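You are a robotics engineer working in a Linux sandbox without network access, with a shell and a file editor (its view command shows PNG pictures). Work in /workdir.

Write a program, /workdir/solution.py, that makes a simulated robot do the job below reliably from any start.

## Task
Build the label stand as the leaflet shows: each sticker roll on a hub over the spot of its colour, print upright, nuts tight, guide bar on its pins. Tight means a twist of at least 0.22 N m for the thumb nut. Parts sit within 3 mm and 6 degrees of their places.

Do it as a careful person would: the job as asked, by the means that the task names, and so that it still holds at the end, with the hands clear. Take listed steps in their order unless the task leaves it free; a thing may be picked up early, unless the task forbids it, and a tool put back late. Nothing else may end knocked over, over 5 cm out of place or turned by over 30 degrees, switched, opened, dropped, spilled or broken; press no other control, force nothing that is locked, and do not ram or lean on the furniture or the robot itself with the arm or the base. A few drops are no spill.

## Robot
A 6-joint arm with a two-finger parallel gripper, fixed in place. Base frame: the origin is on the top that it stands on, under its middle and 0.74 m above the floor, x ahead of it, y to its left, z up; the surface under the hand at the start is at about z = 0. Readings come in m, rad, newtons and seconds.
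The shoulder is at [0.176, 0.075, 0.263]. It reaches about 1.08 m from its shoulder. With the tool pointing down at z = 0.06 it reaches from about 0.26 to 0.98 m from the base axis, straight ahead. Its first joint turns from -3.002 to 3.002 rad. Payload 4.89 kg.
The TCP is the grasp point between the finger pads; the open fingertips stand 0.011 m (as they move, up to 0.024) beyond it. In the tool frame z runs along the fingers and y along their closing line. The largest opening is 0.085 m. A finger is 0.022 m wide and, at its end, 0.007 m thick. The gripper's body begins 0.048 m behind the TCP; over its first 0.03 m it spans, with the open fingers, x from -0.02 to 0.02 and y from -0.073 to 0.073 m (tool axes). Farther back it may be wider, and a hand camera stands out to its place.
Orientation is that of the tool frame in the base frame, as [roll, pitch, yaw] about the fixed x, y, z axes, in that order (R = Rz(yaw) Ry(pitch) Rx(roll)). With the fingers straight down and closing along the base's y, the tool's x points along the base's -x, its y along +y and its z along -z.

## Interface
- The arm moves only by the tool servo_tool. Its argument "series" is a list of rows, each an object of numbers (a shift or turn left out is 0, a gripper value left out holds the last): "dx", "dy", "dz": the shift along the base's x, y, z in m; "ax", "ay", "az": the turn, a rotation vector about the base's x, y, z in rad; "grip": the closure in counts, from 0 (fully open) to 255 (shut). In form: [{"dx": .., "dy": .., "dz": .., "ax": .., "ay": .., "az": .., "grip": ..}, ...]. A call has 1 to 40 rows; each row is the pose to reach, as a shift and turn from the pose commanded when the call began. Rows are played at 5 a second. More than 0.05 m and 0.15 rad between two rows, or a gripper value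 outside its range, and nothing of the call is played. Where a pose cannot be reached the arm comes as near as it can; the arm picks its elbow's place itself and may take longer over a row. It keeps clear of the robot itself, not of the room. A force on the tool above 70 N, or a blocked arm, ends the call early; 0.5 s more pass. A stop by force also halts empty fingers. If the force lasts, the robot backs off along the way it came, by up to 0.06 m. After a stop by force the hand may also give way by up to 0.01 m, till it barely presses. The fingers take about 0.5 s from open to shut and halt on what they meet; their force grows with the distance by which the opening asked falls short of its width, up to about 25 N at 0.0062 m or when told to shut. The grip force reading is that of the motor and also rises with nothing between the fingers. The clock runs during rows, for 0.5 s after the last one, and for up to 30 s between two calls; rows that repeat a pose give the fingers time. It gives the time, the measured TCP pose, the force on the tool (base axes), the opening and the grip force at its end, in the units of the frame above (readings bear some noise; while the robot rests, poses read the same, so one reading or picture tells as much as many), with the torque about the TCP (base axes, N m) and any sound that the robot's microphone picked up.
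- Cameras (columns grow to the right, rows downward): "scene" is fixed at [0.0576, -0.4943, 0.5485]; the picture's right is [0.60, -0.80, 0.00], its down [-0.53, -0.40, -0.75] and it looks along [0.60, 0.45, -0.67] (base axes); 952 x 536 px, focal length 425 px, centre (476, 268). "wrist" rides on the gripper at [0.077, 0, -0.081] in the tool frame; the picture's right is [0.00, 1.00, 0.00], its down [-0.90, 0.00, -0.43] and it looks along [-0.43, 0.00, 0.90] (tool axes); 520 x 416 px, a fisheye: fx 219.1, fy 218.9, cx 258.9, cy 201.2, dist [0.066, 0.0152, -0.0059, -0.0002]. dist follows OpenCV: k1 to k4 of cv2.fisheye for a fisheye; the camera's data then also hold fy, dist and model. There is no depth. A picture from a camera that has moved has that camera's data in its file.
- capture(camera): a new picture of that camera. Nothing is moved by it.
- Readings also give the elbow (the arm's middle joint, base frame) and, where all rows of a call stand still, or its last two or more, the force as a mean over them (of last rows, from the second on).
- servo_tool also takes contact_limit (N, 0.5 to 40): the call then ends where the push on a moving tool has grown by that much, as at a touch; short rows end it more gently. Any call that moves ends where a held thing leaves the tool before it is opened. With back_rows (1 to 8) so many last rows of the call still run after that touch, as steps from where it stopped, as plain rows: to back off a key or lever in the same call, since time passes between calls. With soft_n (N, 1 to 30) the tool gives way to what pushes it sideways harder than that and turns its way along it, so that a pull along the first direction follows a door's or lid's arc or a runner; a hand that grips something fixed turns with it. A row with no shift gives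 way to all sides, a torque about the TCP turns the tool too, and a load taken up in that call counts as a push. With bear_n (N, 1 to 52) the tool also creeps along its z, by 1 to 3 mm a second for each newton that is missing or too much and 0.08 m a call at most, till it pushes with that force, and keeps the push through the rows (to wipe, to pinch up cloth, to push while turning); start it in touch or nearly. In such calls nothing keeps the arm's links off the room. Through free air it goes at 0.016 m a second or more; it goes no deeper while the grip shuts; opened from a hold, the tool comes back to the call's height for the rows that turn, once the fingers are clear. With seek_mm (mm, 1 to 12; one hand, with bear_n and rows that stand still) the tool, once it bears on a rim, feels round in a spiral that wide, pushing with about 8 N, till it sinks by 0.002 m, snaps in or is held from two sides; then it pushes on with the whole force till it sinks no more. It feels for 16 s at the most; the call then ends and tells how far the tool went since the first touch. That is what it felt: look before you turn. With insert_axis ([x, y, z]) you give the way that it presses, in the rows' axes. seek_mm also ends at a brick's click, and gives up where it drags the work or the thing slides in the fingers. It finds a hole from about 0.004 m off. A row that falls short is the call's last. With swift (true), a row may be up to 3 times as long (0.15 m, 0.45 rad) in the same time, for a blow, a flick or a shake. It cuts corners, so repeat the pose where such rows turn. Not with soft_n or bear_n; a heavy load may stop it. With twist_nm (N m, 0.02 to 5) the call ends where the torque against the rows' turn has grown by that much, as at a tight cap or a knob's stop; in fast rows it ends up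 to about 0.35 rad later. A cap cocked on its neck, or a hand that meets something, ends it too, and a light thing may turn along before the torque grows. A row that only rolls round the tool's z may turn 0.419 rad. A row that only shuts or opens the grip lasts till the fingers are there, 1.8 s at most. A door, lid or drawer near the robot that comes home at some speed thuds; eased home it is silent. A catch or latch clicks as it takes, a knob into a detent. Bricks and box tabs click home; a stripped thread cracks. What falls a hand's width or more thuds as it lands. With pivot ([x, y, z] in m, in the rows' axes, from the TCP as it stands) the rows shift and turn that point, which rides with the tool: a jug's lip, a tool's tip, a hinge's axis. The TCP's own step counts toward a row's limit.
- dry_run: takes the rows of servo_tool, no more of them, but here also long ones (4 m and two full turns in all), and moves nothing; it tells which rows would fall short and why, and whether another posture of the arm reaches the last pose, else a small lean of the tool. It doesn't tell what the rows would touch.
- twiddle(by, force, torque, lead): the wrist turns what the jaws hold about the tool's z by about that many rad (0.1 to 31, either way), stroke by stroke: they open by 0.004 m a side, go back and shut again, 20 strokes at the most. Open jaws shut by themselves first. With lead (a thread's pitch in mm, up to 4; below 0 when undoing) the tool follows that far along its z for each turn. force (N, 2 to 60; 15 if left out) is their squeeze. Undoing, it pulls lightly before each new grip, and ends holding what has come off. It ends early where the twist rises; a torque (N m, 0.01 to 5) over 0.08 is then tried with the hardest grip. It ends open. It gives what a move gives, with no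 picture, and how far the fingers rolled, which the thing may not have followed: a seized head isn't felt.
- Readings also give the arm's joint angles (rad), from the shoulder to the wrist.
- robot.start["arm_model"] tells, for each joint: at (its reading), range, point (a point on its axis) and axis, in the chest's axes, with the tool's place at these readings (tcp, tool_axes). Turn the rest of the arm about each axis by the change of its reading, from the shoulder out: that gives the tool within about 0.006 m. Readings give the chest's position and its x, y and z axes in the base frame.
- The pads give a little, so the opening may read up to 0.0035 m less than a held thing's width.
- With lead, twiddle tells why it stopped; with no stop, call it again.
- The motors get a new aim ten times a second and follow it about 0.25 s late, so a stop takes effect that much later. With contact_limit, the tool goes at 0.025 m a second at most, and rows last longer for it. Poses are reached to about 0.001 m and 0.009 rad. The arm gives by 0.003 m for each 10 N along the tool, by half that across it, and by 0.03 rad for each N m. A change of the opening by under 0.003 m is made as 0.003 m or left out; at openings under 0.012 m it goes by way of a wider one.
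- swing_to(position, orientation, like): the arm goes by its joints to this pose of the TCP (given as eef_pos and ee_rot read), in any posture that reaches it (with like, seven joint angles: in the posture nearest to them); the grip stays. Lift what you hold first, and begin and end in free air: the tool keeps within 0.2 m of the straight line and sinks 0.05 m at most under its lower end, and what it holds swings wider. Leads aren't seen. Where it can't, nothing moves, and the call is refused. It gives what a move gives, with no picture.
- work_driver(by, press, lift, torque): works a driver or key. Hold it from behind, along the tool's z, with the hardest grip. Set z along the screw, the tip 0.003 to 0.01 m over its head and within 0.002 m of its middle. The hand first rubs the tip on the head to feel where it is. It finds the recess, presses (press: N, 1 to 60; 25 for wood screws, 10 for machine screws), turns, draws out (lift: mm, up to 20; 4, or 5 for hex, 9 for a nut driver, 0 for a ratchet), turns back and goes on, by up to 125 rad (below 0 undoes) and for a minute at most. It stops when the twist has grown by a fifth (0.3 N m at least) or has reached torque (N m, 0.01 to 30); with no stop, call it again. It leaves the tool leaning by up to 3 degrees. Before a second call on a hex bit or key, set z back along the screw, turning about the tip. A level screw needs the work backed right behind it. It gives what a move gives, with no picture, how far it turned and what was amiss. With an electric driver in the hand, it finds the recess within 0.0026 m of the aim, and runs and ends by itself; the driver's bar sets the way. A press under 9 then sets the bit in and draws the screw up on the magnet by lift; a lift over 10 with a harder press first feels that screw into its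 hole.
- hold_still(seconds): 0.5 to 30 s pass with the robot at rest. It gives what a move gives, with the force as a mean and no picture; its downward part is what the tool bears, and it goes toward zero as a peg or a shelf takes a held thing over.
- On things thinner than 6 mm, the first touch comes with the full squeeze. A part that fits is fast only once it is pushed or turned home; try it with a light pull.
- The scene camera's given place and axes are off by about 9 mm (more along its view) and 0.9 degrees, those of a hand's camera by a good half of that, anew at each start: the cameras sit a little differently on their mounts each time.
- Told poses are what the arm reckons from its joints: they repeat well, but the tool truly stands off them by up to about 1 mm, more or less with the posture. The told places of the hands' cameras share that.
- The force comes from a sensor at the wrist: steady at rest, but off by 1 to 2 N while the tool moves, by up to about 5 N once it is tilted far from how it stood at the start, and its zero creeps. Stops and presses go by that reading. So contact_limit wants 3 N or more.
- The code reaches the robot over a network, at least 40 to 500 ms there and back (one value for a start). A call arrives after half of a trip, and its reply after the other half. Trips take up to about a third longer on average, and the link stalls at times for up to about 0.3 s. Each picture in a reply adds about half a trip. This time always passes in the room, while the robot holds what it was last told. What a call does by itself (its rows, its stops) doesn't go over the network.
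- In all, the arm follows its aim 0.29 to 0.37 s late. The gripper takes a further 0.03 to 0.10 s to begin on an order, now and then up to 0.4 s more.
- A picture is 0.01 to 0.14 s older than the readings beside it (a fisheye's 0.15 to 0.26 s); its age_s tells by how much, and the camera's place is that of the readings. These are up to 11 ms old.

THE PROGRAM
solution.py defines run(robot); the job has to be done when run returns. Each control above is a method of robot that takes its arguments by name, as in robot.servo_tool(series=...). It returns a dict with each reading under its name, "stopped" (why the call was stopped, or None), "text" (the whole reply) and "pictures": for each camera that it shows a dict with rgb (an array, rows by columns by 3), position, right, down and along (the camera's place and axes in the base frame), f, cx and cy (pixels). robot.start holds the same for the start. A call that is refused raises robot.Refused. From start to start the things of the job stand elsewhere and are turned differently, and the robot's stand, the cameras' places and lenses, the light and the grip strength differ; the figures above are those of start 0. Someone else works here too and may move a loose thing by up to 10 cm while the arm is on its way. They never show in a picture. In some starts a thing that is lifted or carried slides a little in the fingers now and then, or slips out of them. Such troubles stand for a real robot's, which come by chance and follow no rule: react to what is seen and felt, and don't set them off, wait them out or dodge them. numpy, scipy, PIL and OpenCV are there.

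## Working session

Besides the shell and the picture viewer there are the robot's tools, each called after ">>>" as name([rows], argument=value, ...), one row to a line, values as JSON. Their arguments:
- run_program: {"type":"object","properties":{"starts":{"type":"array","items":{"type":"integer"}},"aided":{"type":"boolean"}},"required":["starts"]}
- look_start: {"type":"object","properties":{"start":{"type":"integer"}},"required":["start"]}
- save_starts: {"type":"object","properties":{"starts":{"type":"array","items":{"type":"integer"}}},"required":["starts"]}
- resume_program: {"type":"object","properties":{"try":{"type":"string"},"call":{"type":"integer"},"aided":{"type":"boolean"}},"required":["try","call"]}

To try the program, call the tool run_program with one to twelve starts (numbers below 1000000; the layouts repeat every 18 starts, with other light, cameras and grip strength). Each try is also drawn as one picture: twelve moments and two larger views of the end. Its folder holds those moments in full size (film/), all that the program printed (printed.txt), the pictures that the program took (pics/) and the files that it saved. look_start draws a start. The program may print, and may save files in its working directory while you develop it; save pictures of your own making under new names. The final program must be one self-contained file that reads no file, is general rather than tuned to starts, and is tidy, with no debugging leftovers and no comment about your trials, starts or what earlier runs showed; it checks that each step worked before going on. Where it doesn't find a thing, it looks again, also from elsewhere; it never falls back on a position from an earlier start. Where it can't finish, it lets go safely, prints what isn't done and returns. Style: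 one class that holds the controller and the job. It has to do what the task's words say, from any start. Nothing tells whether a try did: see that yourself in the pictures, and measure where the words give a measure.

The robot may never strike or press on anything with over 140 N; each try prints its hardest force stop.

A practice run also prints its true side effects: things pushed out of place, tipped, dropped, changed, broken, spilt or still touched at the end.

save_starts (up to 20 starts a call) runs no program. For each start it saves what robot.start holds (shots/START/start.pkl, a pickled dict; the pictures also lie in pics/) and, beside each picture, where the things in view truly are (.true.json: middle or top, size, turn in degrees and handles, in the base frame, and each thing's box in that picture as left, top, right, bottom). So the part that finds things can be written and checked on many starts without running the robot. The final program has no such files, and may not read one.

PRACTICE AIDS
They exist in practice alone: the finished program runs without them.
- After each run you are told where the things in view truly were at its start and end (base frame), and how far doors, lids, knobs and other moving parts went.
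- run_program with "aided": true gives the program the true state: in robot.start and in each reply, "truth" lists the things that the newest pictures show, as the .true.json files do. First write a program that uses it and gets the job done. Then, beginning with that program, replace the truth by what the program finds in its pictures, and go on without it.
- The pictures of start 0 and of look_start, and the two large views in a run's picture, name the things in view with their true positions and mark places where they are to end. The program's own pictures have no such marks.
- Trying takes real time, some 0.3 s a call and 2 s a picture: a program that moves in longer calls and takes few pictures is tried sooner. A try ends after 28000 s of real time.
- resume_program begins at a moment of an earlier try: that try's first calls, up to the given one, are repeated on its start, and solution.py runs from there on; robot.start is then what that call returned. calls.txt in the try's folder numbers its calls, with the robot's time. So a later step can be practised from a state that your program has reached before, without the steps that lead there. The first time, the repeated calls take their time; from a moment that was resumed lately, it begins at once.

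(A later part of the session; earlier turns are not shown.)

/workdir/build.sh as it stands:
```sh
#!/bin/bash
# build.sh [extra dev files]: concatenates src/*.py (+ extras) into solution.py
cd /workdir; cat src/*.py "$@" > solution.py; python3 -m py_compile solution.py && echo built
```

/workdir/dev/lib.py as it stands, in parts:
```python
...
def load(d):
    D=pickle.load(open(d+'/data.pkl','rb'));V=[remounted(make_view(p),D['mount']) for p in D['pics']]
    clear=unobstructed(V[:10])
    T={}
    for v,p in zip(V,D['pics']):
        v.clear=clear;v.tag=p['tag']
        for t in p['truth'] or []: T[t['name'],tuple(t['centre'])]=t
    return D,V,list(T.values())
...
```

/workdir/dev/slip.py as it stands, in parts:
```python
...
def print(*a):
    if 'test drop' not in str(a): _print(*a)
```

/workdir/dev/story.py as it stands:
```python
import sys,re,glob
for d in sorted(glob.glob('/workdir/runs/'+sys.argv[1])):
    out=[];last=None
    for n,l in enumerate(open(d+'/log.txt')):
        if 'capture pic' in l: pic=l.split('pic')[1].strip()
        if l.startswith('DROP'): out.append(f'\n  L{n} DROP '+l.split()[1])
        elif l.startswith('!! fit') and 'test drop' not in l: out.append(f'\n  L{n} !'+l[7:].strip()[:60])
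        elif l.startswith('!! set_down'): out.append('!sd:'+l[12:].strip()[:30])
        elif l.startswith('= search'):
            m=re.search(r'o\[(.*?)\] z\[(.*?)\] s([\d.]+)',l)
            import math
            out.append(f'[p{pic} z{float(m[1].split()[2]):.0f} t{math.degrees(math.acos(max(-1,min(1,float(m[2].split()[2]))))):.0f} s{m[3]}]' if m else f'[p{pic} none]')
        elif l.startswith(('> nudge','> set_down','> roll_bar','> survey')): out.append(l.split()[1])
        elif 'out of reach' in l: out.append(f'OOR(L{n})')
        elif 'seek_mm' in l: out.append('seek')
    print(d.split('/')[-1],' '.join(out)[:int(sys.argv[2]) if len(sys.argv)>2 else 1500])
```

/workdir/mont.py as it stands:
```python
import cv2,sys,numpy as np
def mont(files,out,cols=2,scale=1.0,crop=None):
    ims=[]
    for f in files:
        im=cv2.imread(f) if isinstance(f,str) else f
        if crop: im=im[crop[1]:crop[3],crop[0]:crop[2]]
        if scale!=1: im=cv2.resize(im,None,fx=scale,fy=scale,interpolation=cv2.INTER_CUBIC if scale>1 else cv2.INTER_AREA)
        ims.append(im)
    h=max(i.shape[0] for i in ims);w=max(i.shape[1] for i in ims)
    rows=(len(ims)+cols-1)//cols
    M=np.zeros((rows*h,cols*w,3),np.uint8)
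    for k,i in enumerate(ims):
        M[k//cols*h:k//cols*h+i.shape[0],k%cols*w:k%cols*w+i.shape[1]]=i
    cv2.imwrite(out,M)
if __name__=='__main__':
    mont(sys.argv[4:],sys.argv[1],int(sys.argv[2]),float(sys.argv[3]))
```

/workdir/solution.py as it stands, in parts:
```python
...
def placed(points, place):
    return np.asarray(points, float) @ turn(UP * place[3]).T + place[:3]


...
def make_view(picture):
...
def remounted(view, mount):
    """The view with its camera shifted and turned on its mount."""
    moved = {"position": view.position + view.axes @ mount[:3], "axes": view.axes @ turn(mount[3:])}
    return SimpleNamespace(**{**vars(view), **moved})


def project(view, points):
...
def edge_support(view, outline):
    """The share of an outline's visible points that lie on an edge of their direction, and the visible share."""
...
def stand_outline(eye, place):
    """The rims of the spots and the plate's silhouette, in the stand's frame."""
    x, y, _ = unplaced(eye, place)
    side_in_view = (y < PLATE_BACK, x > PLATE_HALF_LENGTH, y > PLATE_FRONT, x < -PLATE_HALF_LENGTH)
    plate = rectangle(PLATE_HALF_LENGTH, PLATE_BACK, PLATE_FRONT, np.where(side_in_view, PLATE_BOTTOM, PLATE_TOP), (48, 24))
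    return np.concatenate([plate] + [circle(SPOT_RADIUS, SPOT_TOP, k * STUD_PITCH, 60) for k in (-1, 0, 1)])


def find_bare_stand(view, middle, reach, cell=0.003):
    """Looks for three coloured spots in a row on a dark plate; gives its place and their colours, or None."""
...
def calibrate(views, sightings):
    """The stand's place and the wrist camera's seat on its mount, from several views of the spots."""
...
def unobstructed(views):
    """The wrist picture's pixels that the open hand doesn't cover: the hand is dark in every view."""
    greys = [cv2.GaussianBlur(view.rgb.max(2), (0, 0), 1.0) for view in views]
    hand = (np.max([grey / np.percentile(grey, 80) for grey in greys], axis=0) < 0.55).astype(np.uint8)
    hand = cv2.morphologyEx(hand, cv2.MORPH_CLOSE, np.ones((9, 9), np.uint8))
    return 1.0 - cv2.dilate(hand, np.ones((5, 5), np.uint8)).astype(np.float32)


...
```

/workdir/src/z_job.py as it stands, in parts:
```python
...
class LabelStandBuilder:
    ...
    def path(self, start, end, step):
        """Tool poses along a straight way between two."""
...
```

```bash
cd /workdir && python3 dev/story.py '031_*' 600; n=$(grep -n "> fit guide" runs/031_start209/log.txt | head -1 | cut -d: -f1); awk -v n=$n 'NR>=n && NR<=n+75' runs/031_start209/log.txt | cut -c1-210
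```

```text
031_start209 OOR(L440) 
  L443 !the arm fell short of a pose [p82 z29 t86 s0.74] [p87 z13 t6 s0.69] nudge [p90 z47 t78 s0.69] [p98 z27 t86 s0.72] [p103 z12 t93 s0.85] set_down roll_bar_over [p109 z8 t91 s0.88] set_down roll_bar_over [p115 z9 t93 s0.94] set_down roll_bar_over [p121 z-1 t0 s0.93] 
  L735 !the guide bar doesn't sit in its place [p132 z20 t84 s0.65] [p137 z33 t86 s0.60] set_down roll_bar_over [p143 z9 t93 s0.90] set_down roll_bar_over [p149 z-2 t0 s0.94]
031_start217 
031_start222 
031_start227 seek
031_start236 
  L592 !the nut slipped out of the fingers [p202 z0 t0 s0.89] 
  L686 !the nut slipped out of the fingers [p218 z18 t88 s0.70] [p223 z19 t87 s0.78] nudge [p226 z18 t90 s0.78] set_down [p232 z-1 t0 s0.88]
031_start240 seek
031_start244 
  L57 !the hub slipped out of the fingers [p17 z-0 t0 s0.84] 
  L131 !the hub slipped out of the fingers [p31 z-0 t0 s0.82] seek survey
031_start251 
031_start255 survey
031_start278 
  L209 !the roll slipped out of the fingers [p44 z-1 t3 s0.87] seek
031_start280 seek
031_start293 
  L257 !the roll slipped out of the fingers [p52 z-2 t0 s0.83] [p60 z-1 t0 s0.78]
> fit guide bar 1
> fetch guide bar None
> hover_over guide bar  o[ 229.6 -743.4    0.2] z[0. 0. 1.] s0.93
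  #323 t957.8 servo  [ 252.5 -751.5  134.7] [-34.7  41.6  -0. ] F [-0.1, -1.5, -1.1] op 0.0853  {'out of reach, approached as far as the arm can': 'row 10 (row 10: joint 3 at its end (1 is at the shoulder); sho
!! hover_over the arm fell short of a pose
!! fetch the arm fell short of a pose
!! fit the arm fell short of a pose
  #324 t959.0 servo  [ 252.5 -751.4  135.1] [-34.7  41.6  -0. ] F [-0.1, -1.6, -1.1] op 0.0853  
> fit guide bar 1
  #326 t961.7 servo  [ 320.  -570.2  135.9] [-34.9   0.2  -0.3] F [-0.1, -1.2, -0.2] op 0.0853  
  #327 t962.9 servo  [ 320.  -570.4  135.8] [-34.9   0.2  -0.2] F [0.0, -1.2, -0.5] op 0.0853  
  #328 capture pic76
= follow_stand True [ 281.4  -607.24    0.15] -46.28
= height_on_stand 0.004258321693995367 
  #329 t964.3 servo  [ 320.  -570.4  135.8] [-34.9   0.2  -0.2] F [0.1, -1.4, -0.1] op 0.0853  
> retrieve guide bar None
> look_from_three_sides [ 0.34   -0.669   0.0755]
  #330 t966.5 servo  [ 320.5 -570.   310.1] [-34.9   0.2  -0.2] F [0.0, -0.4, -0.7] op 0.0853  
  #331 t968.7 servo  [ 295.  -565.   310.5] [-67.3   0.1  -0.2] F [-0.1, -0.9, -0.7] op 0.0853  
  #332 capture pic77
  #333 t971.4 servo  [ 509.7 -713.8  309.9] [-67.2   0.2  -0.2] F [0.0, -0.9, -0.7] op 0.0853  
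  #334 capture pic78
  #335 t974.3 servo  [ 250.9 -822.   310. ] [-67.3   0.1  -0.2] F [0.9, -1.1, -0.9] op 0.0853  
  #336 capture pic79
> look_from_three_sides [ 0.2841 -0.759   0.0206]
  #337 t1004.2 servo  [ 251.  -650.2  310.6] [-73.6   0.2  -0.1] F [0.1, -1.6, -0.8] op 0.0853  
  #338 capture pic80
  #339 t1006.8 servo  [ 425.8 -774.8  309.8] [-73.6   0.3  -0.1] F [-0.5, -0.8, -0.3] op 0.0853  
  #340 capture pic81
  #341 t1009.3 servo  [ 232.  -836.   310.7] [-73.6   0.3  -0. ] F [0.2, -0.2, -0.6] op 0.0853  
  #342 capture pic82
= search [guide bar  o[ 228.5 -746.1   29.2] z[0.556 0.828 0.068] s0.74, [, , ]]  TRUE [(' bar', [0.228, -0.745, 0.009], 0)]
> hover_over guide bar  o[ 228.5 -746.1   29.2] z[0.556 0.828 0.068] s0.74
  #344 t1025.9 servo  [ 296.4 -593.2  310.1] [-73.6   0.3  -0.1] F [-0.5, -1.3, -0.7] op 0.0853  
  #345 t1028.0 servo  [ 296.  -593.3  149.9] [-73.6   0.3  -0.1] F [-0.6, -0.2, -0.5] op 0.0853  
  #346 t1032.9 servo  [ 266.7 -744.4  150. ] [155.9 -23.8   0.1] F [-0.6, -0.3, -0.2] op 0.0853  
  #347 t1034.2 servo  [ 264.  -756.6  150.2] [145.8 -25.7  -0.2] F [-0.4, -1.4, -1.0] op 0.0853  
  #348 t1035.6 servo  [ 264.5 -756.5  134.9] [145.8 -25.8  -0.2] F [-1.2, -1.3, -0.7] op 0.0853  
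  #349 capture pic83
> grip guide bar  o[ 228.2 -746.4   28.2] z[0.556 0.828 0.064] s0.68
  #350 t1037.7 servo  [ 264.5 -756.5  135. ] [145.8 -25.7  -0.2] F [-1.2, -1.2, -0.8] op 0.0316  
  #351 t1039.0 servo  [ 264.5 -756.5  135. ] [145.8 -25.7  -0.2] F [-1.1, -1.3, -0.7] op 0.0316  
  #352 t1042.2 servo {'contact_limit': 5.0} [ 263.7 -756.8   87.4] [145.8 -25.8  -0.2] F [-0.2, -1.4, -0.1] op 0.0316  
  #353 capture pic84
  #354 t1043.7 servo  [ 261.5 -759.8   87.9] [145.8 -25.7  -0.2] F [0.1, -0.7, -0.7] op 0.0316  
  #355 t1046.7 servo {'contact_limit': 5.0} [ 246.5 -749.8   51.8] [145.8 -25.7  -0.2] F [-1.0, -1.1, -0.6] op 0.0316  
  #356 t1048.0 servo  [ 246.6 -749.8   51.8] [145.8 -25.7  -0.2] F [-1.1, -1.1, -0.9] op 0.0  
  #357 t1049.4 servo  [ 246.6 -749.8   51.8] [145.8 -25.7  -0.2] F [-1.0, -1.2, -0.9] op 0.032  
  #358 t1051.3 servo  [ 246.6 -749.8  135. ] [145.8 -25.7  -0.2] F [-0.3, -1.0, -0.9] op 0.032  
  #359 t1052.9 servo  [ 246.6 -749.8  134.9] [145.8 -25.7  -0.2] F [-0.2, -1.1, -1.2] op 0.0853  
  #360 t1054.0 servo  [ 246.6 -749.8  134.9] [145.8 -25.7  -0.2] F [-0.1, -1.0, -1.0] op 0.0853  
> look_from_three_sides [ 0.2335 -0.7386  0.0298]
  #361 t1056.3 servo  [ 244.9 -742.2  310.8] [145.8 -25.6   0. ] F [-0.9, -0.8, -1.1] op 0.0853  
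  #362 t1061.1 servo  [ 209.6 -636.7  310.2] [-86.5  -1.7   0.2] F [0.0, -0.7, -0.6] op 0.0853  
  #363 t1062.4 servo  [ 206.5 -628.5  310. ] [-77.1  -0.1   0.2] F [0.2, -1.2, -1.0] op 0.0853  
  #364 capture pic85
  #365 t1065.1 servo  [ 385.8 -792.   309.8] [-76.6   0.2   0. ] F [-0.8, -0.5, -0.2] op 0.0853  
  #366 capture pic86
  #367 t1067.4 servo  [ 193.6 -804.7  310. ] [-76.6   0.1   0.1] F [0.0, -0.2, -1.1] op 0.0853  
  #368 capture pic87
= search [guide bar  o[ 229.2 -740.    13.4] z[ 0.068 -0.085  0.994] s0.69, [, , ]]  TRUE [(' bar', [0.228, -0.745, 0.009], 0)]
> nudge guide bar  o[ 229.2 -740.    13.4] z[ 0.068 -0.085  0.994] s0.69
  #370 t1082.5 servo  [ 193.5 -804.6  310.1] [-76.6   0.1   0. ] F [0.0, -0.5, -1.0] op 0.0  
  #371 t1084.9 servo  [ 296.3 -593.   310.6] [-76.6   0.1   0. ] F [-0.6, -0.6, -0.2] op 0.0  
  #372 t1087.0 servo  [ 295.7 -593.8  150.2] [-76.6   0.1   0. ] F [0.1, -0.5, -1.0] op 0.0  
  #373 t1090.9 servo  [ 229.8 -646.1  150.2] [-179.9    0.4    0. ] F [0.1, -0.8, -0.9] op 0.0  
  #374 t1092.2 servo  [ 229.8 -645.9  135.4] [-179.9    0.4    0. ] F [0.2, 0.0, -1.0] op 0.0  
  #375 t1097.8 servo {'contact_limit': 5.0} [ 229.6 -646.    41.1] [-179.8    0.4    0. ] F [-0.2, -0.4, -0.9] op 0.0  
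  #376 t1100.8 servo {'contact_limit': 5.0} [ 229.8 -686.5   41.1] [-179.9    0.4   -0.1] F [-0.5, -0.4, -1.1] op 0.0  
  #377 t1102.1 servo  [ 230.3 -682.6   40.9] [-179.8    0.4    0. ] F [0.4, -1.0, -0.9] op 0.0  
  #378 t1104.1 servo  [ 229.9 -681.7  135.8] [-179.8    0.4    0. ] F [0.2, -0.8, -1.5] op 0.0  
  #379 t1105.7 servo  [ 229.9 -681.7  135.6] [-179.9    0.4    0. ] F [-0.3, -0.7, -1.2] op 0.0853  
> look_from_three_sides [ 0.2298 -0.7708  0.0223]
  #380 t1107.9 servo  [ 229.8 -681.7  310.2] [-179.8    0.4    0. ] F [-0.2, -1.2, -1.3] op 0.0853  
  #381 t1111.7 servo  [ 204.6 -659.9  310. ] [-77.6   0.    0. ] F [0.2, -1.3, -1.0] op 0.0853  
  #382 capture pic88
```

```bash
cd /workdir && cat src/d_z_fallen.py; grep -n "force\b\|above\|88" runs/031_start209/log.txt | grep -v "\-88\|88\.\|pic88\|#88\|#.88\|t.88\|t88" | cut -c1-220 | head; awk 'NR>=700 && NR<=737' runs/031_start209/log.txt | cut -c1-170; cat > /tmp/t.py <<'E'
import pickle,cv2,numpy as np,sys
sys.path.insert(0,'/workdir')
from mont import mont
d=pickle.load(open('runs/031_start209/data.pkl','rb'))
ims=[cv2.cvtColor(np.asarray(d['pics'][i]['rgb']),cv2.COLOR_RGB2BGR) for i in (80,81,82,127,128)]
c=cv2.resize((np.sqrt(d['clutter']/.28)*255).astype(np.uint8),(416,416),interpolation=0)
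mont(ims+[cv2.cvtColor(c,cv2.COLOR_GRAY2BGR)],'view/a.png',3,1.0)
E
python3 /tmp/t.py
```

```text
# ---------------------------------------------------------------- finding a part that has fallen

def edge_channels(view, known):
    """For each of eight directions, how clearly the pixels lie near such an edge; known points are left out."""
    down, right = np.gradient(np.log(view.smooth + 10), axis=(0, 1))
    doubled = ((right + 1j * down) ** 2).sum(2)
    strength = (np.clip(np.sqrt(np.abs(doubled)) / 0.06 - 0.2, 0, 1) * view.clear).astype(np.float32)
    for pixel in np.round(project(view, known)).astype(int).tolist():
        cv2.circle(strength, pixel, 2, 0.0, -1)
    channels = np.array([cv2.GaussianBlur(cv2.dilate(strength * np.sin(np.angle(doubled) / 2 - k * np.pi / 8) ** 8,
                                                     np.ones((3, 3))), (0, 0), 1.2) for k in range(8)], np.float32)
    return channels - 0.5 * np.roll(channels, 4, axis=0)


def attitudes(kind):
    """The ways in which a part may lie, about evenly spread."""
    if kind is BAR:
        angles = product(np.arange(0, np.pi, 0.05), (-0.3, -0.15, 0.0, 0.15, 0.3))
    else:
        angles = [(yaw, tilt) for tilt in np.arange(0, 3.2 if kind is HUB else 1.6, np.pi / 12)
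                  for yaw in np.linspace(0, 2 * np.pi, 1 + round(23 * abs(np.sin(tilt))), endpoint=False)]
    return Rotation.from_euler("ZY", list(angles)).as_matrix()


def guess_fallen(views, kind, middle, floor):
    """The poses within 5 cm of a point in which the part's outline meets most edges in all of the views."""
    offsets = np.concatenate([level_grid(UP * z, 0.052, 0.004).reshape(-1, 3) for z in np.arange(-0.012, 0.013, 0.006)])
    centres = [np.r_[middle[:2], floor + z] for z in (0.02, 0.05, 0.08)]
    width = views[0].clear.shape[1]
    shifts = [[np.round(project(view, centre + offsets) - project(view, centre)).astype(np.int32) @ np.int32([1, width])
               for view in views] for centre in centres]
    guesses = []
    for axes in attitudes(kind):
        parts = [new_part(kind, centre - axes[:, 2] * kind.height / 2, axes) for centre in centres]
        outlines = [part_outline(parts[0], view)[::2] for view in views]
        for part, part_shifts in zip(parts, shifts):
            score = -1.0 * (lowest(part) + offsets[:, 2] < floor - 0.006)
            for view, outline, shift in zip(views, outlines, part_shifts):
                start, end = np.moveaxis(project(view, on_part(outline, part)), 1, 0)
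                channel = np.round(np.arctan2(*(end - start).T[::-1]) * 8 / np.pi) % 8
                index = (channel * view.clear.size + np.round(start) @ [1, width]).astype(np.int32)
                score = score + view.channels.take(index[:, None] + shift, mode="clip").mean(0) / len(views)
            guesses.append((score.max(), new_part(kind, part.origin + offsets[score.argmax()], axes)))
    chosen = []
    for _, part in sorted(guesses, key=lambda guess: -guess[0]):
        rivals = [other for other in chosen if np.linalg.norm(middle_of(part) - middle_of(other)) < 0.015]
        if len(rivals) < 5 and (kind is BAR or all(part.axes[:, 2] @ other.axes[:, 2] < 0.92 for other in rivals)):
            chosen.append(part)
    return chosen[:20]


def has_its_shade(view, part):
    """The share of the part's bulk that shows in the shade of its kind."""
    bulk = as_stack(part)
    radius, low, high = bulk.stack[-1]
    points = np.concatenate([circle(0.7 * radius, z, count=8)[:, 0] for z in np.linspace(low, high, 9)[1:-1]])
    rgb = sample(view.rgb, project(view, on_part(points, bulk)))
    light = rgb.max(1) / np.median(view.rgb.max(2)[view.clear > 0])
    if part.kind is ROLL:
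        return min(1.0, 2.6 * coloured(rgb, part.colour).mean())
    if part.kind is NUT:
        return np.mean((light < 0.6) & (saturation(rgb) < 0.4) | brassy(rgb))
    return np.mean((light > 0.35) & (saturation(rgb) < 0.35))


def saturation(rgb):
    return np.ptp(rgb, axis=-1) / (rgb.max(-1) + 1)


def brassy(rgb):
    return (saturation(rgb) > 0.4) & (rgb[..., 0] > rgb[..., 1]) & (rgb[..., 1] > 0.6 * rgb[..., 0])


def brass_in_sight(view, nut):
    """The share of the nut's underside that shows as brass."""
    facing = unit(view.position - nut.origin) @ nut.axes[:, 2] < -0.15
    return facing * brassy(ring_colours(view, nut, 0.009, 0.0)).mean()


def right_way_up(views, part):
    """The part, turned over if the views show that it is: a nut's brass is below, a label's headline above."""
    evidence = 0.0
    for view in views:
        eye = unit((view.position - middle_of(part)) @ part.axes)
        if part.kind is NUT:
            face = ring_colours(view, part, 0.009, part.kind.height + 0.002 if eye[2] > 0 else 0.002)
            evidence += eye[2] * (1 - 3 * brassy(face).mean())
        elif part.kind is ROLL and np.hypot(*eye[:2]) > 0.3:
            angle, z = np.meshgrid(np.arctan2(eye[1], eye[0]) + np.linspace(-0.8, 0.8, 44),
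                                   [0.012, 0.014, 0.016, 0.024, 0.026, 0.028])
            side = np.stack([ROLL.radius * np.cos(angle), ROLL.radius * np.sin(angle), z], -1)
            shade = np.log(sample(view.rgb, project(view, on_part(side, part))) + 10)
            contrast = np.abs(shade - gaussian_filter1d(shade, 4, axis=1)).reshape(2, -1).mean(1) + 0.01
            ink = shade.reshape(2, -1).mean(1) * (-1 if part.colour in DARK_PRINT else 1)
            lower, upper = np.log(contrast) + 1.5 * ink
            evidence += np.hypot(*eye[:2]) * (upper - lower)
    if evidence > -0.1:
        return part
    _, low, high = part.kind.stack[-1]
    return new_part(part.kind, on_part(UP * (low + high), part), part.axes * [1, -1, -1], part.colour)


def levelled(views, part):
    """The part standing level on one of its ends, if the views bear that out about as well."""
    along = part.axes[:, 2] * np.sign(part.axes[2, 2])
    if along[2] < 0.96:
        return part
    axes = turn(np.cross(along, UP)) @ part.axes
    level = new_part(part.kind, middle_of(part) - axes[:, 2] * part.kind.height / 2, axes, part.colour)
    level = fit_part(views, level, [0.003] * 3 + [0.0] * 3, (3, 2, 1.5))
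    return level if level.support > part.support - 0.04 else part


def find_fallen(views, kind, colour, middle, floor):
    """The parts of a kind near a point, however they lie, the clearest first."""
    spread, found = [0.005] * 3 + [0.15] * 3, []
    for part in guess_fallen(views, kind, middle, floor):
        part.colour = colour
        if np.mean([has_its_shade(view, part) for view in views]) < 0.4:
            continue
        part = max((fit_part(views, part, spread, spans) for spans in ((6, 4, 2), (2,))), key=lambda fit: fit.support)
        part = levelled(views, fit_part(views, right_way_up(views, part), spread, (3, 2, 1.5)))
        if kind is BAR and not any(looks_right(view, part) for view in views):
            axes = part.axes @ turn([np.pi / 2, 0.0, 0.0])
            part = fit_part(views, new_part(BAR, middle_of(part) - axes[:, 2] * BAR.radius, axes), spread, (2, 1.5))
        if kind is NUT:     # half of a tipped nut's rims are dark on dark, so its brass counts as well
            part.support += 0.15 * max(brass_in_sight(view, part) for view in views)
        if (part.support > 0.55 and part.seen > 0.4 and lowest(part) > floor - 0.005
                and np.mean([has_its_shade(view, part) for view in views]) > 0.55):
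            found.append(part)
    return sorted(found, key=lambda part: -part.support)


105:  #73 t127.2 servo {'contact_limit': 5.0} [ 280.  -610.2   48.9] [-52.5   0.   -0.1] F [0.1, 0.3, -0.2] op 0.0231 stopped in row 18: the force on the tool changed by as much as was ask 
112:= height_on_stand -0.0007618848623357263 
145:  #102 t171.1 servo {'contact_limit': 5.0} [ 339.8 -671.1   50.2] [-97.8  -8.6   0.2] F [0.6, 0.4, 1.0] op 0.0231 stopped in row 18: the force on the tool changed by as much as was ask 
185:  #131 t214.2 servo {'contact_limit': 5.0} [ 218.9 -550.4   50.9] [-22.6  17.2   0. ] F [-0.1, -0.1, 1.1] op 0.0541 stopped in row 13: the force on the tool changed by as much as was ask 
228:  #163 t264.5 servo {'contact_limit': 5.0} [ 279.8 -610.7   51.7] [173.  -16.9  -0.1] F [-0.3, 0.5, 0.1] op 0.052 stopped in row 13: the force on the tool changed by as much as was ask 
241:> grip roll red o[ 468.4 -471.2    0.2] z[0. 0. 1.] s0.88
266:  #190 t303.3 servo {'contact_limit': 5.0} [ 339.6 -669.8   48.9] [164.9  -0.3  -0.1] F [0.7, 0.4, 1.0] op 0.0527 stopped in row 13: the force on the tool changed by as much as was ask 
307:  #220 t345.6 servo {'contact_limit': 5.0} [ 222.4 -555.    95. ] [-60.2  34.6  -0.1] F [1.1, -1.0, 1.1] op 0.0371 stopped in row 4: the force on the tool changed by as much as was aske 
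320:  #231 t492.5 twidd {'by': 18.84955592153876, 'force': 15, 'torque': 0.34, 'lead': 1.25} [ 222.1 -546.9   83.6] [121.1   0.4   0.6] F [0.4, -0.5, -0.1] op 0.0558  {'fingers rolled': 16.406, 'strokes': 6}
321:  #232 t517.4 twidd {'by': 18.84955592153876, 'force': 15, 'torque': 0.34, 'lead': 1.25} [ 222.1 -546.6   83.1] [-164.5   -0.5    0.1] F [-0.1, -0.4, -0.8] op 0.0547 the twist at the wrist rose to the torque asked fo
  #549 t1514.3 servo  [ 356.  -335.7  135.6] [-46.6  -0.2   0.1] F [-0.5, -0.5, -0.6] op 0.0853  {'stops so far': '1, the hardest at 88 N'}
  #550 capture pic122
> grip guide bar  o[ 361.3 -341.4   -0.8] z[0. 0. 1.] s0.93
  #551 t1516.2 servo  [ 356.  -335.7  135.6] [-46.6  -0.2   0.1] F [-0.7, -0.7, -0.4] op 0.0316  {'stops so far': '1, the hardest at 88 N'}
  #552 t1517.5 servo  [ 356.  -335.7  135.6] [-46.6  -0.2   0.1] F [-0.4, -0.7, -0.4] op 0.0316  {'stops so far': '1, the hardest at 88 N'}
  #553 t1521.7 servo {'contact_limit': 5.0} [ 355.3 -335.2   68.5] [-46.6  -0.2   0.1] F [-0.6, -0.9, 0.0] op 0.0316  {'stops so far': '1, the hardest at 88 N'}
  #554 capture pic123
  #555 t1523.2 servo  [ 355.3 -335.2   68.5] [-46.6  -0.2   0.1] F [-0.6, -0.5, -0.2] op 0.0316  {'stops so far': '1, the hardest at 88 N'}
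  #556 t1526.2 servo {'contact_limit': 5.0} [ 355.4 -335.    28.8] [-46.6  -0.2   0.1] F [-0.3, -0.7, -0.5] op 0.0316  {'stops so far': '1, the hardest at 88 N'}
  #557 t1527.5 servo  [ 355.4 -334.9   28.8] [-46.5  -0.2   0.1] F [-0.4, -0.1, 0.7] op 0.018  {'stops so far': '1, the hardest at 88 N'}
  #558 capture pic124
  #559 t1529.7 servo  [ 355.1 -334.6  119.2] [-46.6  -0.1   0.1] F [0.0, -0.7, -3.0] op 0.018  {'stops so far': '1, the hardest at 88 N'}
  #560 capture pic125
= measure_held None guide bar  o[-8.3  0.5 28.6] z[-0.002  0.    -1.   ] s0.81 tilt0.1 TRUE d[ 0.2  0.7 -0.4] tilt0
> carry_over [ 0.3204 -0.5699  0.0272]
  #562 t1535.1 servo  [ 330.6 -538.5  119.3] [161.2  -0.1   0.1] F [-0.2, -0.7, -2.4] op 0.018  {'stops so far': '1, the hardest at 88 N'}
  #563 t1536.8 servo  [ 325.9 -575.2  119.3] [133.9  -0.1  -0. ] F [-0.3, 0.2, -2.6] op 0.018  {'stops so far': '1, the hardest at 88 N'}
> line_up [0.    0.054 0.027]
  #564 capture pic126
= measure_held None guide bar  o[-8.4  0.3 28.7] z[-0.013  0.    -1.   ] s0.82 tilt0.6 TRUE d[-0.2 -0.3 -0.4] tilt0
= follow_stand True [ 280.74 -607.68    0.15] -46.28
  #565 t1538.5 servo  [ 325.7 -576.1  119.3] [133.5  -0.8  -0.1] F [-0.1, -0.8, -2.8] op 0.018  {'stops so far': '1, the hardest at 88 N'}
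  #566 t1541.3 servo {'contact_limit': 5.0} [ 325.7 -576.2   83.1] [133.6  -0.8  -0.1] F [-0.2, -1.2, -2.4] op 0.018  {'stops so far': '1, the hardest at 88 N'}
  #567 capture pic127
= measure_held None guide bar  o[-8.   0.5 29.8] z[-0.011 -0.    -1.   ] s0.95 tilt0.2 TRUE d[-0.4 -0.5 -1.6] tilt1
= follow_stand True [ 280.56 -607.59    0.15] -46.28
  #568 t1543.0 servo  [ 326.  -575.7   83.6] [133.6  -0.8  -0.1] F [-0.3, -0.9, -2.3] op 0.018  {'stops so far': '1, the hardest at 88 N'}
> slide_on [0.    0.054 0.027]
  #569 t1545.1 servo {'contact_limit': 5.0} [ 325.8 -576.    65.3] [133.6  -1.1   0. ] F [0.4, -3.1, -5.5] op 0.018 stopped in row 6: the force on the tool changed by as 
  #570 t1546.5 servo  [ 325.7 -576.    66.3] [133.6  -0.7  -0.2] F [-0.5, -1.1, 0.1] op 0.0255  {'stops so far': '1, the hardest at 88 N'}
  #571 t1548.2 servo  [ 325.6 -575.8  136.4] [133.6  -0.7  -0.1] F [-0.6, -0.7, -0.3] op 0.0255  {'stops so far': '1, the hardest at 88 N'}
  #573 t1549.8 servo  [ 319.2 -569.8  136. ] [133.6   0.3  -0.1] F [-0.4, -0.8, -0.8] op 0.0255  {'stops so far': '1, the hardest at 88 N'}
  #574 t1551.4 servo  [ 319.2 -569.8  135.9] [133.6   0.2  -0.1] F [-0.3, -0.9, -0.8] op 0.0847  {'stops so far': '1, the hardest at 88 N'}
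  #575 capture pic128
= follow_stand True [ 280.49 -607.82    0.15] -45.71
= height_on_stand 0.0048079219519661445 
!! fit the guide bar doesn't sit in its place
  #576 t1552.8 servo  [ 319.2 -569.8  135.9] [133.6   0.2  -0.1] F [-0.4, -0.9, -0.6] op 0.0847  {'stops so far': '1, the hardest at 88 N'}
```

View /workdir/view/a.png

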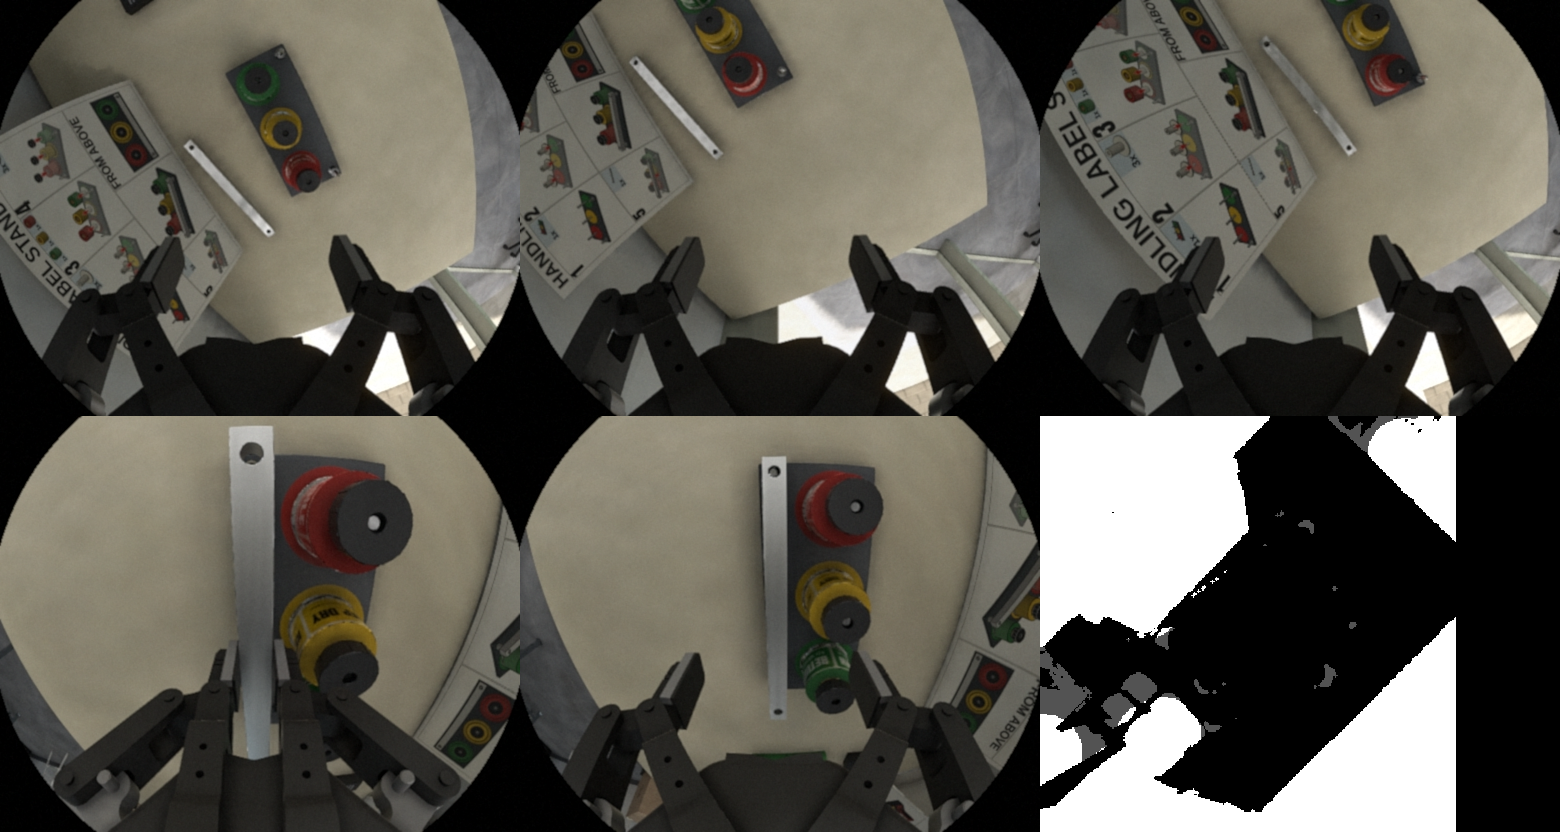

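```bash
cd /workdir && n=$(grep -n "88 N" runs/031_start209/log.txt | head -1 | cut -d: -f1); awk -v n=$n 'NR>=n-22 && NR<=n+3' runs/031_start209/log.txt | cut -c1-190; ./build.sh; cat > /tmp/t.py <<'E'
import pickle,cv2,numpy as np,sys
sys.path.insert(0,'/workdir')
from solution import *
d=pickle.load(open('runs/031_start209/data.pkl','rb'))
for i in (127,128,129,132,137): print(i,[(t['centre'],t['tilt']) for t in d['pics'][i]['truth'] if t['name']=='guide bar'])
E
python3 /tmp/t.py; sed -n 45,100p src/e_map.py; grep -n "hover_over" -A1 runs/031_start209/log.txt | grep "#" | head -10 | cut -c1-100
```

```text
  #479 t1361.7 servo  [ 295.6 -593.6  150.1] [-55.4  -0.2  -0.1] F [-0.3, -1.0, -0.5] op 0.0853  
  #480 t1364.0 servo  [ 373.4 -415.9  150.4] [-47.3  -0.5  -0.2] F [-0.6, -1.7, -0.5] op 0.0853  
  #481 t1365.3 servo  [ 373.3 -416.4  135.6] [-47.4  -0.5  -0.1] F [-0.5, -1.2, -0.6] op 0.0853  
  #482 capture pic110
> grip guide bar  o[ 369.6 -428.8    8.2] z[0.731 0.682 0.012] s0.88
  #483 t1367.1 servo  [ 373.3 -416.4  135.6] [-47.4  -0.5  -0.1] F [-0.5, -1.1, -0.6] op 0.032  
  #484 t1368.5 servo  [ 372.5 -415.9  135.7] [-47.4  -0.5  -0.1] F [-0.1, -0.9, -0.3] op 0.032  
  #485 t1372.6 servo {'contact_limit': 5.0} [ 372.2 -415.1   68.4] [-47.4  -0.4  -0.1] F [-0.3, -0.8, 0.0] op 0.032  
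  #486 capture pic111
  #487 t1374.2 servo  [ 372.3 -415.1   68.4] [-47.4  -0.5  -0.1] F [-0.4, -1.1, 0.2] op 0.032  
  #488 t1377.1 servo {'contact_limit': 5.0} [ 372.4 -415.4   28.7] [-47.4  -0.4  -0.1] F [-0.2, -0.7, -0.4] op 0.032  
  #489 t1378.5 servo  [ 372.5 -415.4   28.8] [-46.9  -0.5  -0.2] F [-0.4, -1.0, 0.1] op 0.018  
  #490 capture pic112
> set_down
  #491 t1380.9 servo  [ 372.  -414.7  149.8] [-46.9  -0.4  -0.1] F [-0.2, -0.9, -2.8] op 0.018  
> carry_over [ 0.3522 -0.4186  0.0002]
  #493 t1382.7 servo  [ 346.7 -413.1  150.6] [-46.3  -0.4  -0.1] F [0.0, -0.7, -2.5] op 0.018  
  #494 t1389.9 servo {'contact_limit': 5.0} [ 346.9 -413.8   28.6] [-46.3  -0.4  -0.1] F [0.0, -1.0, -2.7] op 0.018 stopped in row 33: the force on the tool changed by as much as was ask 
  #495 t1391.3 servo  [ 346.8 -413.8   28.8] [-46.3  -0.4  -0.1] F [0.1, -0.9, -0.6] op 0.0255  
> roll_bar_over
  #497 t1392.8 servo  [ 346.6 -413.8   37.4] [-46.3  -0.4  -0.1] F [-0.3, -1.0, -0.7] op 0.0255  
  #498 t1394.2 servo  [ 346.6 -413.8   37.3] [-46.4  -0.4  -0.1] F [-0.5, -1.6, -0.6] op 0.018  
  #499 t1398.8 servo  [ 325.8 -435.3   32.8] [-46.5  -0.1  49.6] F [6.5, -1.2, 2.2] op 0.018 stopped in row 20: the force on the tool passed its limit at 88 N (the {'stops so far': '1, the h
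  #500 t1400.2 servo  [ 325.  -435.8   33.6] [-47.   -0.2  50. ] F [3.5, -2.2, 2.2] op 0.0245  {'stops so far': '1, the hardest at 88 N'}
  #501 t1402.7 servo  [ 304.4 -455.7   58.4] [-46.8  -0.1  50.2] F [6.2, -0.4, 1.1] op 0.0245  {'stops so far': '1, the hardest at 88 N'}
  #502 t1404.7 servo  [ 303.  -457.2  135.4] [-47.   -0.2  50. ] F [3.5, -2.4, 1.7] op 0.0245  {'stops so far': '1, the hardest at 88 N'}
built
127 [([0.32, -0.57, 0.064], 1)]
128 [([0.32, -0.57, 0.047], 5)]
129 [([0.32, -0.57, 0.047], 5)]
132 [([0.32, -0.57, 0.047], 5)]
137 [([0.32, -0.57, 0.047], 5)]
    bulk = as_stack(part)
    points = on_part(np.concatenate([circle(ring, z, count=96)[:, 0] for radius, low, high in bulk.stack
                                     for ring in np.arange(radius - 0.002, 0.0, -0.002)
                                     for z in np.arange(high, low, -0.002)]), bulk)
    heights = np.zeros(grid.shape[:2])
    np.maximum.at(heights, cells_of(points, grid), points[:, 2])
    return heights


def fingertip_reach(opening):
    """How far the fingertips stand beyond the TCP: they swing on links of 57 mm."""
    return np.sqrt(0.057 ** 2 - (opening / 2 - 0.006) ** 2) - 0.033


def hand_balls(opening):
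    """The hand as balls (x, y, z, radius) in the tool's frame: fingertips, linkages, camera and wrist."""
    half, tip = opening / 2, fingertip_reach(opening)
    fingers = [[(x * 0.007, y * (half + 0.004), tip - 0.004, 0.005), (x * 0.006, y * (half + 0.016), -0.028, 0.014),
                (0.0, y * 0.055, -0.062, 0.022)] for x, y in product((-1, 1), repeat=2)]
    return np.concatenate(fingers + [[(0.085, 0, -0.095, 0.035), (-0.055, 0, -0.14, 0.035), (0, 0, -0.11, 0.045),
                                      (0, 0, -0.19, 0.05), (0, 0, -0.26, 0.06)]])


def grip_point(part, axes):
    """Where the TCP has to be to take a part with the tool's axes so; tilted pads take it by their lower corners."""
    kind = part.kind
    middle = on_part(UP * (kind.tips + kind.height) / 2, part)
    tips = max(middle[2] - 0.017, lowest(part) + (kind.tips if part.axes[2, 2] > 0.8 else 0.0025))
    if kind is BAR:
        tips = middle_of(part)[2] - kind.radius + kind.tips
    height = tips - fingertip_reach(kind.width) * axes[2, 2] + 0.011 * abs(axes[2, 0])
    middle += axes[:, 0] * np.clip(0.012 * axes[2, 0], -0.007, 0.007) * abs(part.axes[2, 2])
    towards_camera = 0.008 * unit(axes[:, 0] * [1, 1, 0]) * (kind is BAR)
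    return middle + axes[:, 2] * (height - middle[2]) / axes[2, 2] + towards_camera


def upright_tilt(kind, axes):
    """The tool's tilt at which a part with these axes, in the tool's frame, stands upright."""
    if kind is BAR:
        return np.arctan(axes[2, 0] / axes[0, 0])
    return wrap(np.arctan2(axes[0, 2], -axes[2, 2]) - np.mean(TILT_RANGE)) + np.mean(TILT_RANGE)


def squared_up(part, position, axes):
    """The part as the closing pads leave it: midway between them and flat against them."""
    across, along = axes[:, 1], part.axes[:, 0 if part.kind is BAR else 2]
    turned = turn(np.cross(across, along) * (across @ along)) @ part.axes
    if part.kind is BAR:
        turned = turned @ turn([wrap(np.arctan2(across @ turned[:, 2], across @ turned[:, 1]), np.pi / 2), 0.0, 0.0])
    middle = middle_of(part) - across * ((middle_of(part) - position) @ across)
    return new_part(part.kind, middle - turned[:, 2] * part.kind.height / 2, turned, part.colour)


37-  #24 t53.3 servo  [ 294.6 -596.   309.9] [-54.3   0.    0.1] F [0.8, 0.0, -0.3] op 0.0853  
78-  #54 t98.3 servo  [ 492.9 -690.3  135. ] [-52.5   0.1  -0.1] F [0.1, 0.0, 0.3] op 0.0853  
116-  #81 t136.2 servo  [ 379.4 -511.6  134.9] [-52.5   0.   -0.1] F [0.0, -0.5, -0.1] op 0.0853  
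156-  #110 t181.2 servo  [ 177.1 -461.2  134.6] [-52.3  17.3   0.1] F [0.3, -0.4, -0.2] op 0.0853  
196-  #139 t223.2 servo  [ 295.1 -596.9  135.2] [-22.2   0.2  -0.2] F [0.1, 0.2, 0.3] op 0.0853  
239-  #171 t274.3 servo  [ 467.7 -470.6  134.9] [-150.4   -0.2    0. ] F [-0.7, 0.3, 0.3] op 0.0853 
277-  #198 t314.9 servo  [ 193.3 -378.2  134.9] [-78.4  33.5  -0. ] F [1.4, -0.7, 0.6] op 0.0853  
332-  #240 t529.5 servo  [ 383.4 -511.8  134.8] [-18.5  -0.2  -0. ] F [0.1, -0.5, -0.2] op 0.0847  
387-  #282 t745.6 servo  [ 383.  -510.5  135.2] [-13.3   0.3   0.1] F [0.3, -1.2, 0.0] op 0.0853  
441-  #323 t957.8 servo  [ 252.5 -751.5  134.7] [-34.7  41.6  -0. ] F [-0.1, -1.5, -1.1] op 0.0853  
```

```bash
cd /workdir && cat > /tmp/t.py <<'E'
import glob,re
for d in sorted(glob.glob('runs/0[123][012]_*/log.txt')):
    if d[5:8] not in ('012','021','030','031'): continue
    L=open(d).read().split('\n')
    k=[i for i,l in enumerate(L) if l.startswith('> fit guide')]
    if not k: continue
    k=k[0]
    y=lambda l: float(l.split()[-1])
    before=[y(l) for l in L[:k] if l.startswith('= follow_stand')][-1]
    after=[y(l) for l in L[k:] if l.startswith('= follow_stand')][-1]
    s=[i for i,l in enumerate(L) if i>k and l.startswith('> slide_on')][0]
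    m=re.findall(r'\[([-\d. ]+)\]',L[s+1])
    h=[l.split()[2][:7] for l in L[s:] if l.startswith('= height_on')]
    print(d[5:17],before,after,round(after-before,2),m[0].split()[2],m[1].split()[1],'stop' if 'stopped' in L[s+1] else '','seek' if 'seek' in L[s+2] else '',h)
E
python3 /tmp/t.py; grep -v "capture\|^    " runs/031_start236/log.txt | head -30 | cut -c1-110
```

```text
012_start10/ -0.81 -0.7 0.11 63.1 0.   ['-0.0005']
012_start11/ -45.44 -45.44 0.0 63.4 -0.3   ['4.60007']
012_start12/ -0.43 -0.52 -0.09 62.2 0.4   ['0.00025']
012_start13/ -0.52 -0.66 -0.14 62.2 0.1   ['-0.0002']
012_start14/ -0.58 -0.57 0.01 63.1 0.1   ['0.00036']
012_start15/ -0.64 -0.78 -0.14 64.3 -1.   ['-0.0002']
012_start16/ -0.51 -0.5 0.01 63.7 -0.7   ['-6.9855']
012_start17/ -0.4 -0.38 0.02 61.7 0.4   ['0.00066']
012_start20/ -0.66 -0.63 0.03 65.2 -0.8   ['-5.9323']
012_start21/ -0.4 -0.41 -0.01 62.7 -0.2   ['-1.8975']
012_start22/ -0.69 -0.76 -0.07 61.2 0.5   ['0.00016']
012_start25/ -0.58 -0.54 0.04 66. -0.7   ['2.52838']
021_start54/ -0.62 -0.52 0.1 64.9 17.2   ['0.00013']
021_start55/ -1.06 -0.98 0.08 63.8 1.   ['6.49869']
021_start56/ -0.41 -0.59 -0.18 65.7 -0.6   ['-0.0006']
021_start57/ -0.6 -0.62 -0.02 62.6 0.8   ['0.00027']
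021_start58/ -0.61 -0.57 0.04 64.2 -0.8   ['-0.0001']
021_start59/ -0.89 -0.83 0.06 63.8 -25.9   ['-7.3588']
021_start60/ -0.8 -0.92 -0.12 65.5 -1.5   ['-0.0001']
021_start61/ -0.79 -0.62 0.17 62.9 -8.9   ['-0.0005']
021_start63/ -0.72 -0.8 -0.08 61.7 -0.1   ['0.00057']
021_start67/ -0.29 -0.26 0.03 61.7 -0.3   ['0.00029']
021_start68/ -0.37 -0.35 0.02 62.2 0.1   ['0.00047']
030_start221 -0.45 -0.62 -0.17 60.4 -0.1   ['0.00014']
030_start225 -0.82 -0.89 -0.07 62.2 0.2   ['2.10366']
030_start254 -0.5 -0.51 -0.01 63.4 -0.8   ['6.93319']
030_start263 -45.74 -45.75 -0.01 64.4 -8.5   ['-0.0001']
030_start266 -0.57 -0.58 -0.01 66. -0.4   ['-3.4803']
030_start277 -0.38 -0.4 -0.02 60.8 -0.2   ['6.38525']
030_start90/ -0.39 -0.45 -0.06 61.8 0.4   ['-6.8568']
031_start209 -46.24 -45.76 0.48 65.3 -1.1 stop  ['0.00480', '0.00448', '-0.0001']
031_start217 -0.83 -0.82 0.01 64.9 -1.6   ['-4.6803']
031_start222 -0.48 -0.47 0.01 61.7 0.1   ['2.98427']
031_start227 -45.39 -45.47 -0.08 65.6 -16.9   ['0.00050']
031_start236 -0.47 -0.45 0.02 62.3 -0.1   ['1.00466']
031_start240 -0.65 -0.62 0.03 63.5 -1.2   ['0.00010']
031_start244 -1.65 -1.6 0.05 61.1 0.7   ['0.00049']
031_start251 -0.53 -0.58 -0.05 65.4 -1.6   ['3.36123']
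031_start255 -0.65 -0.63 0.02 62. 0.   ['6.40218']
031_start278 89.38 89.43 0.05 80.2 -17.2 stop seek ['0.00041']
031_start280 -0.45 -0.44 0.01 61.5 0.9   ['0.00024']
031_start293 -0.81 -0.68 0.13 63.4 0.   ['5.77200']
  #1 t1.6 servo  [557.7  -7.6 310.2] [-0.  0.  0.] F [-0.3, -0.1, -0.5] op 0.0852  
  #2 t4.2 servo  [ 614.9 -273.4  309.7] [-25.8  -0.1   0.1] F [-0.3, 0.2, -0.4] op 0.0852  
  #4 t8.7 servo  [ 644.9 -254.8  155.2] [59.9 26.   0.1] F [1.5, 0.3, 1.9] op 0.0852  
  #6 t11.7 servo  [ 594.5 -316.4  152.5] [42.8 -5.7  0.1] F [-0.1, 0.7, -0.9] op 0.0852  
  #8 t15.5 servo  [ 593.2 -255.   152.2] [-43.4  -5.7   0.1] F [0.5, -0.2, 0.6] op 0.0852  
  #10 t19.1 servo  [ 640.8 -257.2  156.1] [-117.7    0.2    0. ] F [-0.2, 0.3, -0.1] op 0.0852  
  #12 t22.5 servo  [ 588.8 -304.2  153.7] [-152.    28.8   -0. ] F [-0.7, 0.5, -1.2] op 0.0852  
  #14 t25.0 servo  [ 589.  -304.3  310.1] [-152.    28.7   -0. ] F [-1.0, 0.5, -1.5] op 0.0852  
  #15 t29.8 servo  [ 507.6 -168.5  310. ] [-29.1   2.   -0.1] F [0.1, -0.2, -0.2] op 0.0852  
  #16 t31.2 servo  [ 501.7 -157.9  309.8] [-19.7  -0.1  -0.2] F [0.4, 0.1, -0.1] op 0.0852  
  #18 t34.3 servo  [ 478.9 -416.2  310.1] [-44.5  -0.1   0.1] F [-0.2, 0.6, -0.1] op 0.0852  
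  #20 t37.7 servo  [ 829.3 -371.6  309.7] [-25.9   0.1   0.1] F [-0.5, 0.0, -0.2] op 0.0852  
  #22 t40.5 servo  [ 900.7 -152.3  309.7] [-10.3   0.1  -0.2] F [0.0, -0.2, -0.1] op 0.0852  
  #24 t44.5 servo  [ 621.1 -282.2  309.7] [-26.7   0.2   0.1] F [0.4, 0.0, -0.6] op 0.0852  
  #26 t48.9 servo  [ 645.6 -256.6  155.5] [59.4 25.8  0.1] F [1.4, 0.2, 1.7] op 0.0852  
  #28 t52.0 servo  [ 594.2 -317.2  152.6] [42.1 -5.6 -0.2] F [0.1, 0.1, -0.3] op 0.0852  
  #30 t55.8 servo  [ 594.3 -255.3  152.1] [-43.7  -5.8  -0.2] F [0.1, -0.1, -0.3] op 0.0852  
  #32 t59.4 servo  [ 641.1 -258.5  156.4] [-118.5   -0.1   -0.1] F [0.2, -0.3, -0.6] op 0.0852  
  #34 t62.7 servo  [ 589.3 -304.8  153.4] [-152.8   28.8   -0.1] F [-0.8, 0.6, -0.9] op 0.0852  
  #36 t65.1 servo  [ 589.  -304.5  310. ] [-152.7   28.8   -0.1] F [-0.9, 0.4, -1.1] op 0.0852  
  #37 t69.9 servo  [ 504.7 -174.1  309.9] [-29.5   2.2  -0.3] F [0.2, 0.0, -0.1] op 0.0852  
  #38 t71.4 servo  [ 498.8 -163.8  309.9] [-20.4   0.1  -0.2] F [0.0, -0.1, -0.1] op 0.0852  
  #40 t74.4 servo  [ 480.3 -421.5  309.5] [-44.9   0.1  -0.1] F [0.3, 0.4, -0.3] op 0.0852  
  #42 t78.0 servo  [ 831.  -368.8  310.3] [-25.7   0.2  -0. ] F [-0.4, -0.3, -0.1] op 0.0852  
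  #44 t81.0 servo  [ 902.6 -149.8  310.2] [-9.8  0.1 -0.3] F [0.1, -0.6, -0.2] op 0.0852  
  #46 t85.0 servo  [556.5  -8.9 310.1] [-0.9 -0.1  0. ] F [0.6, 0.3, -0.1] op 0.0852  
  #49 t88.7 servo  [ 620.5 -281.4  309.9] [-26.5   0.    0. ] F [-0.1, 0.2, 0.2] op 0.0852  
  #51 t93.2 servo  [ 645.5 -255.5  156. ] [59.5 26.  -0. ] F [1.5, 0.1, 1.8] op 0.0852  
  #53 t96.3 servo  [ 594.6 -315.7  152.8] [42.1 -5.8  0.2] F [-0.1, 0.2, -0.7] op 0.0852  
  #55 t100.2 servo  [ 594.  -254.9  152.2] [-43.7  -5.8   0.1] F [0.3, -0.8, -0.3] op 0.0852  
```

```bash
cd /workdir && grep "follow_stand" runs/031_start209/log.txt | awk '{print $NF}' | uniq | tr '\n' ' '; cat > /tmp/t.py <<'E'
import pickle,cv2,numpy as np,sys
sys.path.insert(0,'/workdir')
from solution import *
from mont import mont
np.set_printoptions(precision=4,suppress=True,linewidth=200)
d=pickle.load(open('runs/031_start236/data.pkl','rb'))
for a in (0,10):
    views=[make_view(p) for p in d['pics'][a:a+10]]
    ov=unobstructed(views);seen=[]
    for v in views:
        v.clear=ov;s=find_bare_stand(v,np.array([.63,-.284,0]),.35)
        if s: seen.append((v,s))
    print(len(seen))
    place,mount,sup=calibrate(*zip(*seen));print(place,mount,sup)
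    ims=[]
    for v in views:
        v=remounted(v,mount);o=placed(stand_outline(v.position,place),place)
        print(np.round([edge_support(v,x)[0] for x in (o,o[:144],o[144:204],o[204:264],o[264:])],2),end=' ')
        im=cv2.cvtColor(v.rgb.clip(0,255).astype(np.uint8),cv2.COLOR_RGB2BGR)
        c=project(v,place[:3]).astype(int);ims.append(im[max(c[1]-110,0):c[1]+110,max(c[0]-130,0):c[0]+130])
mont([ims[k] for k in (0,1,2,3,6,8)],'view/a.png',3,2)
E
python3 /tmp/t.py
```

```text
-45.00 -45.08 -45.04 -45.07 -45.04 -45.13 -45.15 -46.39 -46.41 -46.40 -46.24 -46.28 -45.71 -45.77 -45.76 6
[ 0.6297 -0.284  -0.0001 -0.0013] [-0.0007  0.0001 -0.0037 -0.0055  0.0059 -0.0049] 0.9537037037037037
[0.96 0.99 0.93 1.   0.9 ] [0.99 0.98 0.98 1.   0.98] [0.93 0.93 0.93 0.95 0.92] [0.92 0.91 0.92 0.95 0.93] [0.91 0.91 0.81 0.95 0.93] [0.98 0.98 0.98 1.   0.97] [0.87 0.91 0.8  0.95 0.78] [0.94 0.94 0.98 0.95 0.9 ] [1. 1. 0. 1. 1.] [0.94 0.98 0.   0.95 0.88] 6
[ 0.6296 -0.284  -0.0001 -0.0006] [-0.0009  0.0003 -0.0037 -0.0052  0.0067 -0.0052] 0.9567901234567902
[0.97 0.97 0.95 1.   0.95] [0.98 0.98 0.98 1.   0.98] [0.93 0.94 0.93 0.95 0.9 ] [0.92 0.93 0.92 0.95 0.89] [0.9  0.92 0.76 0.93 0.93] [0.98 0.98 0.97 1.   0.97] [0.87 0.89 0.8  0.95 0.83] [0.94 0.94 1.   0.93 0.92] [1. 1. 0. 1. 1.] [0.94 0.99 0.   0.95 0.87] 
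```

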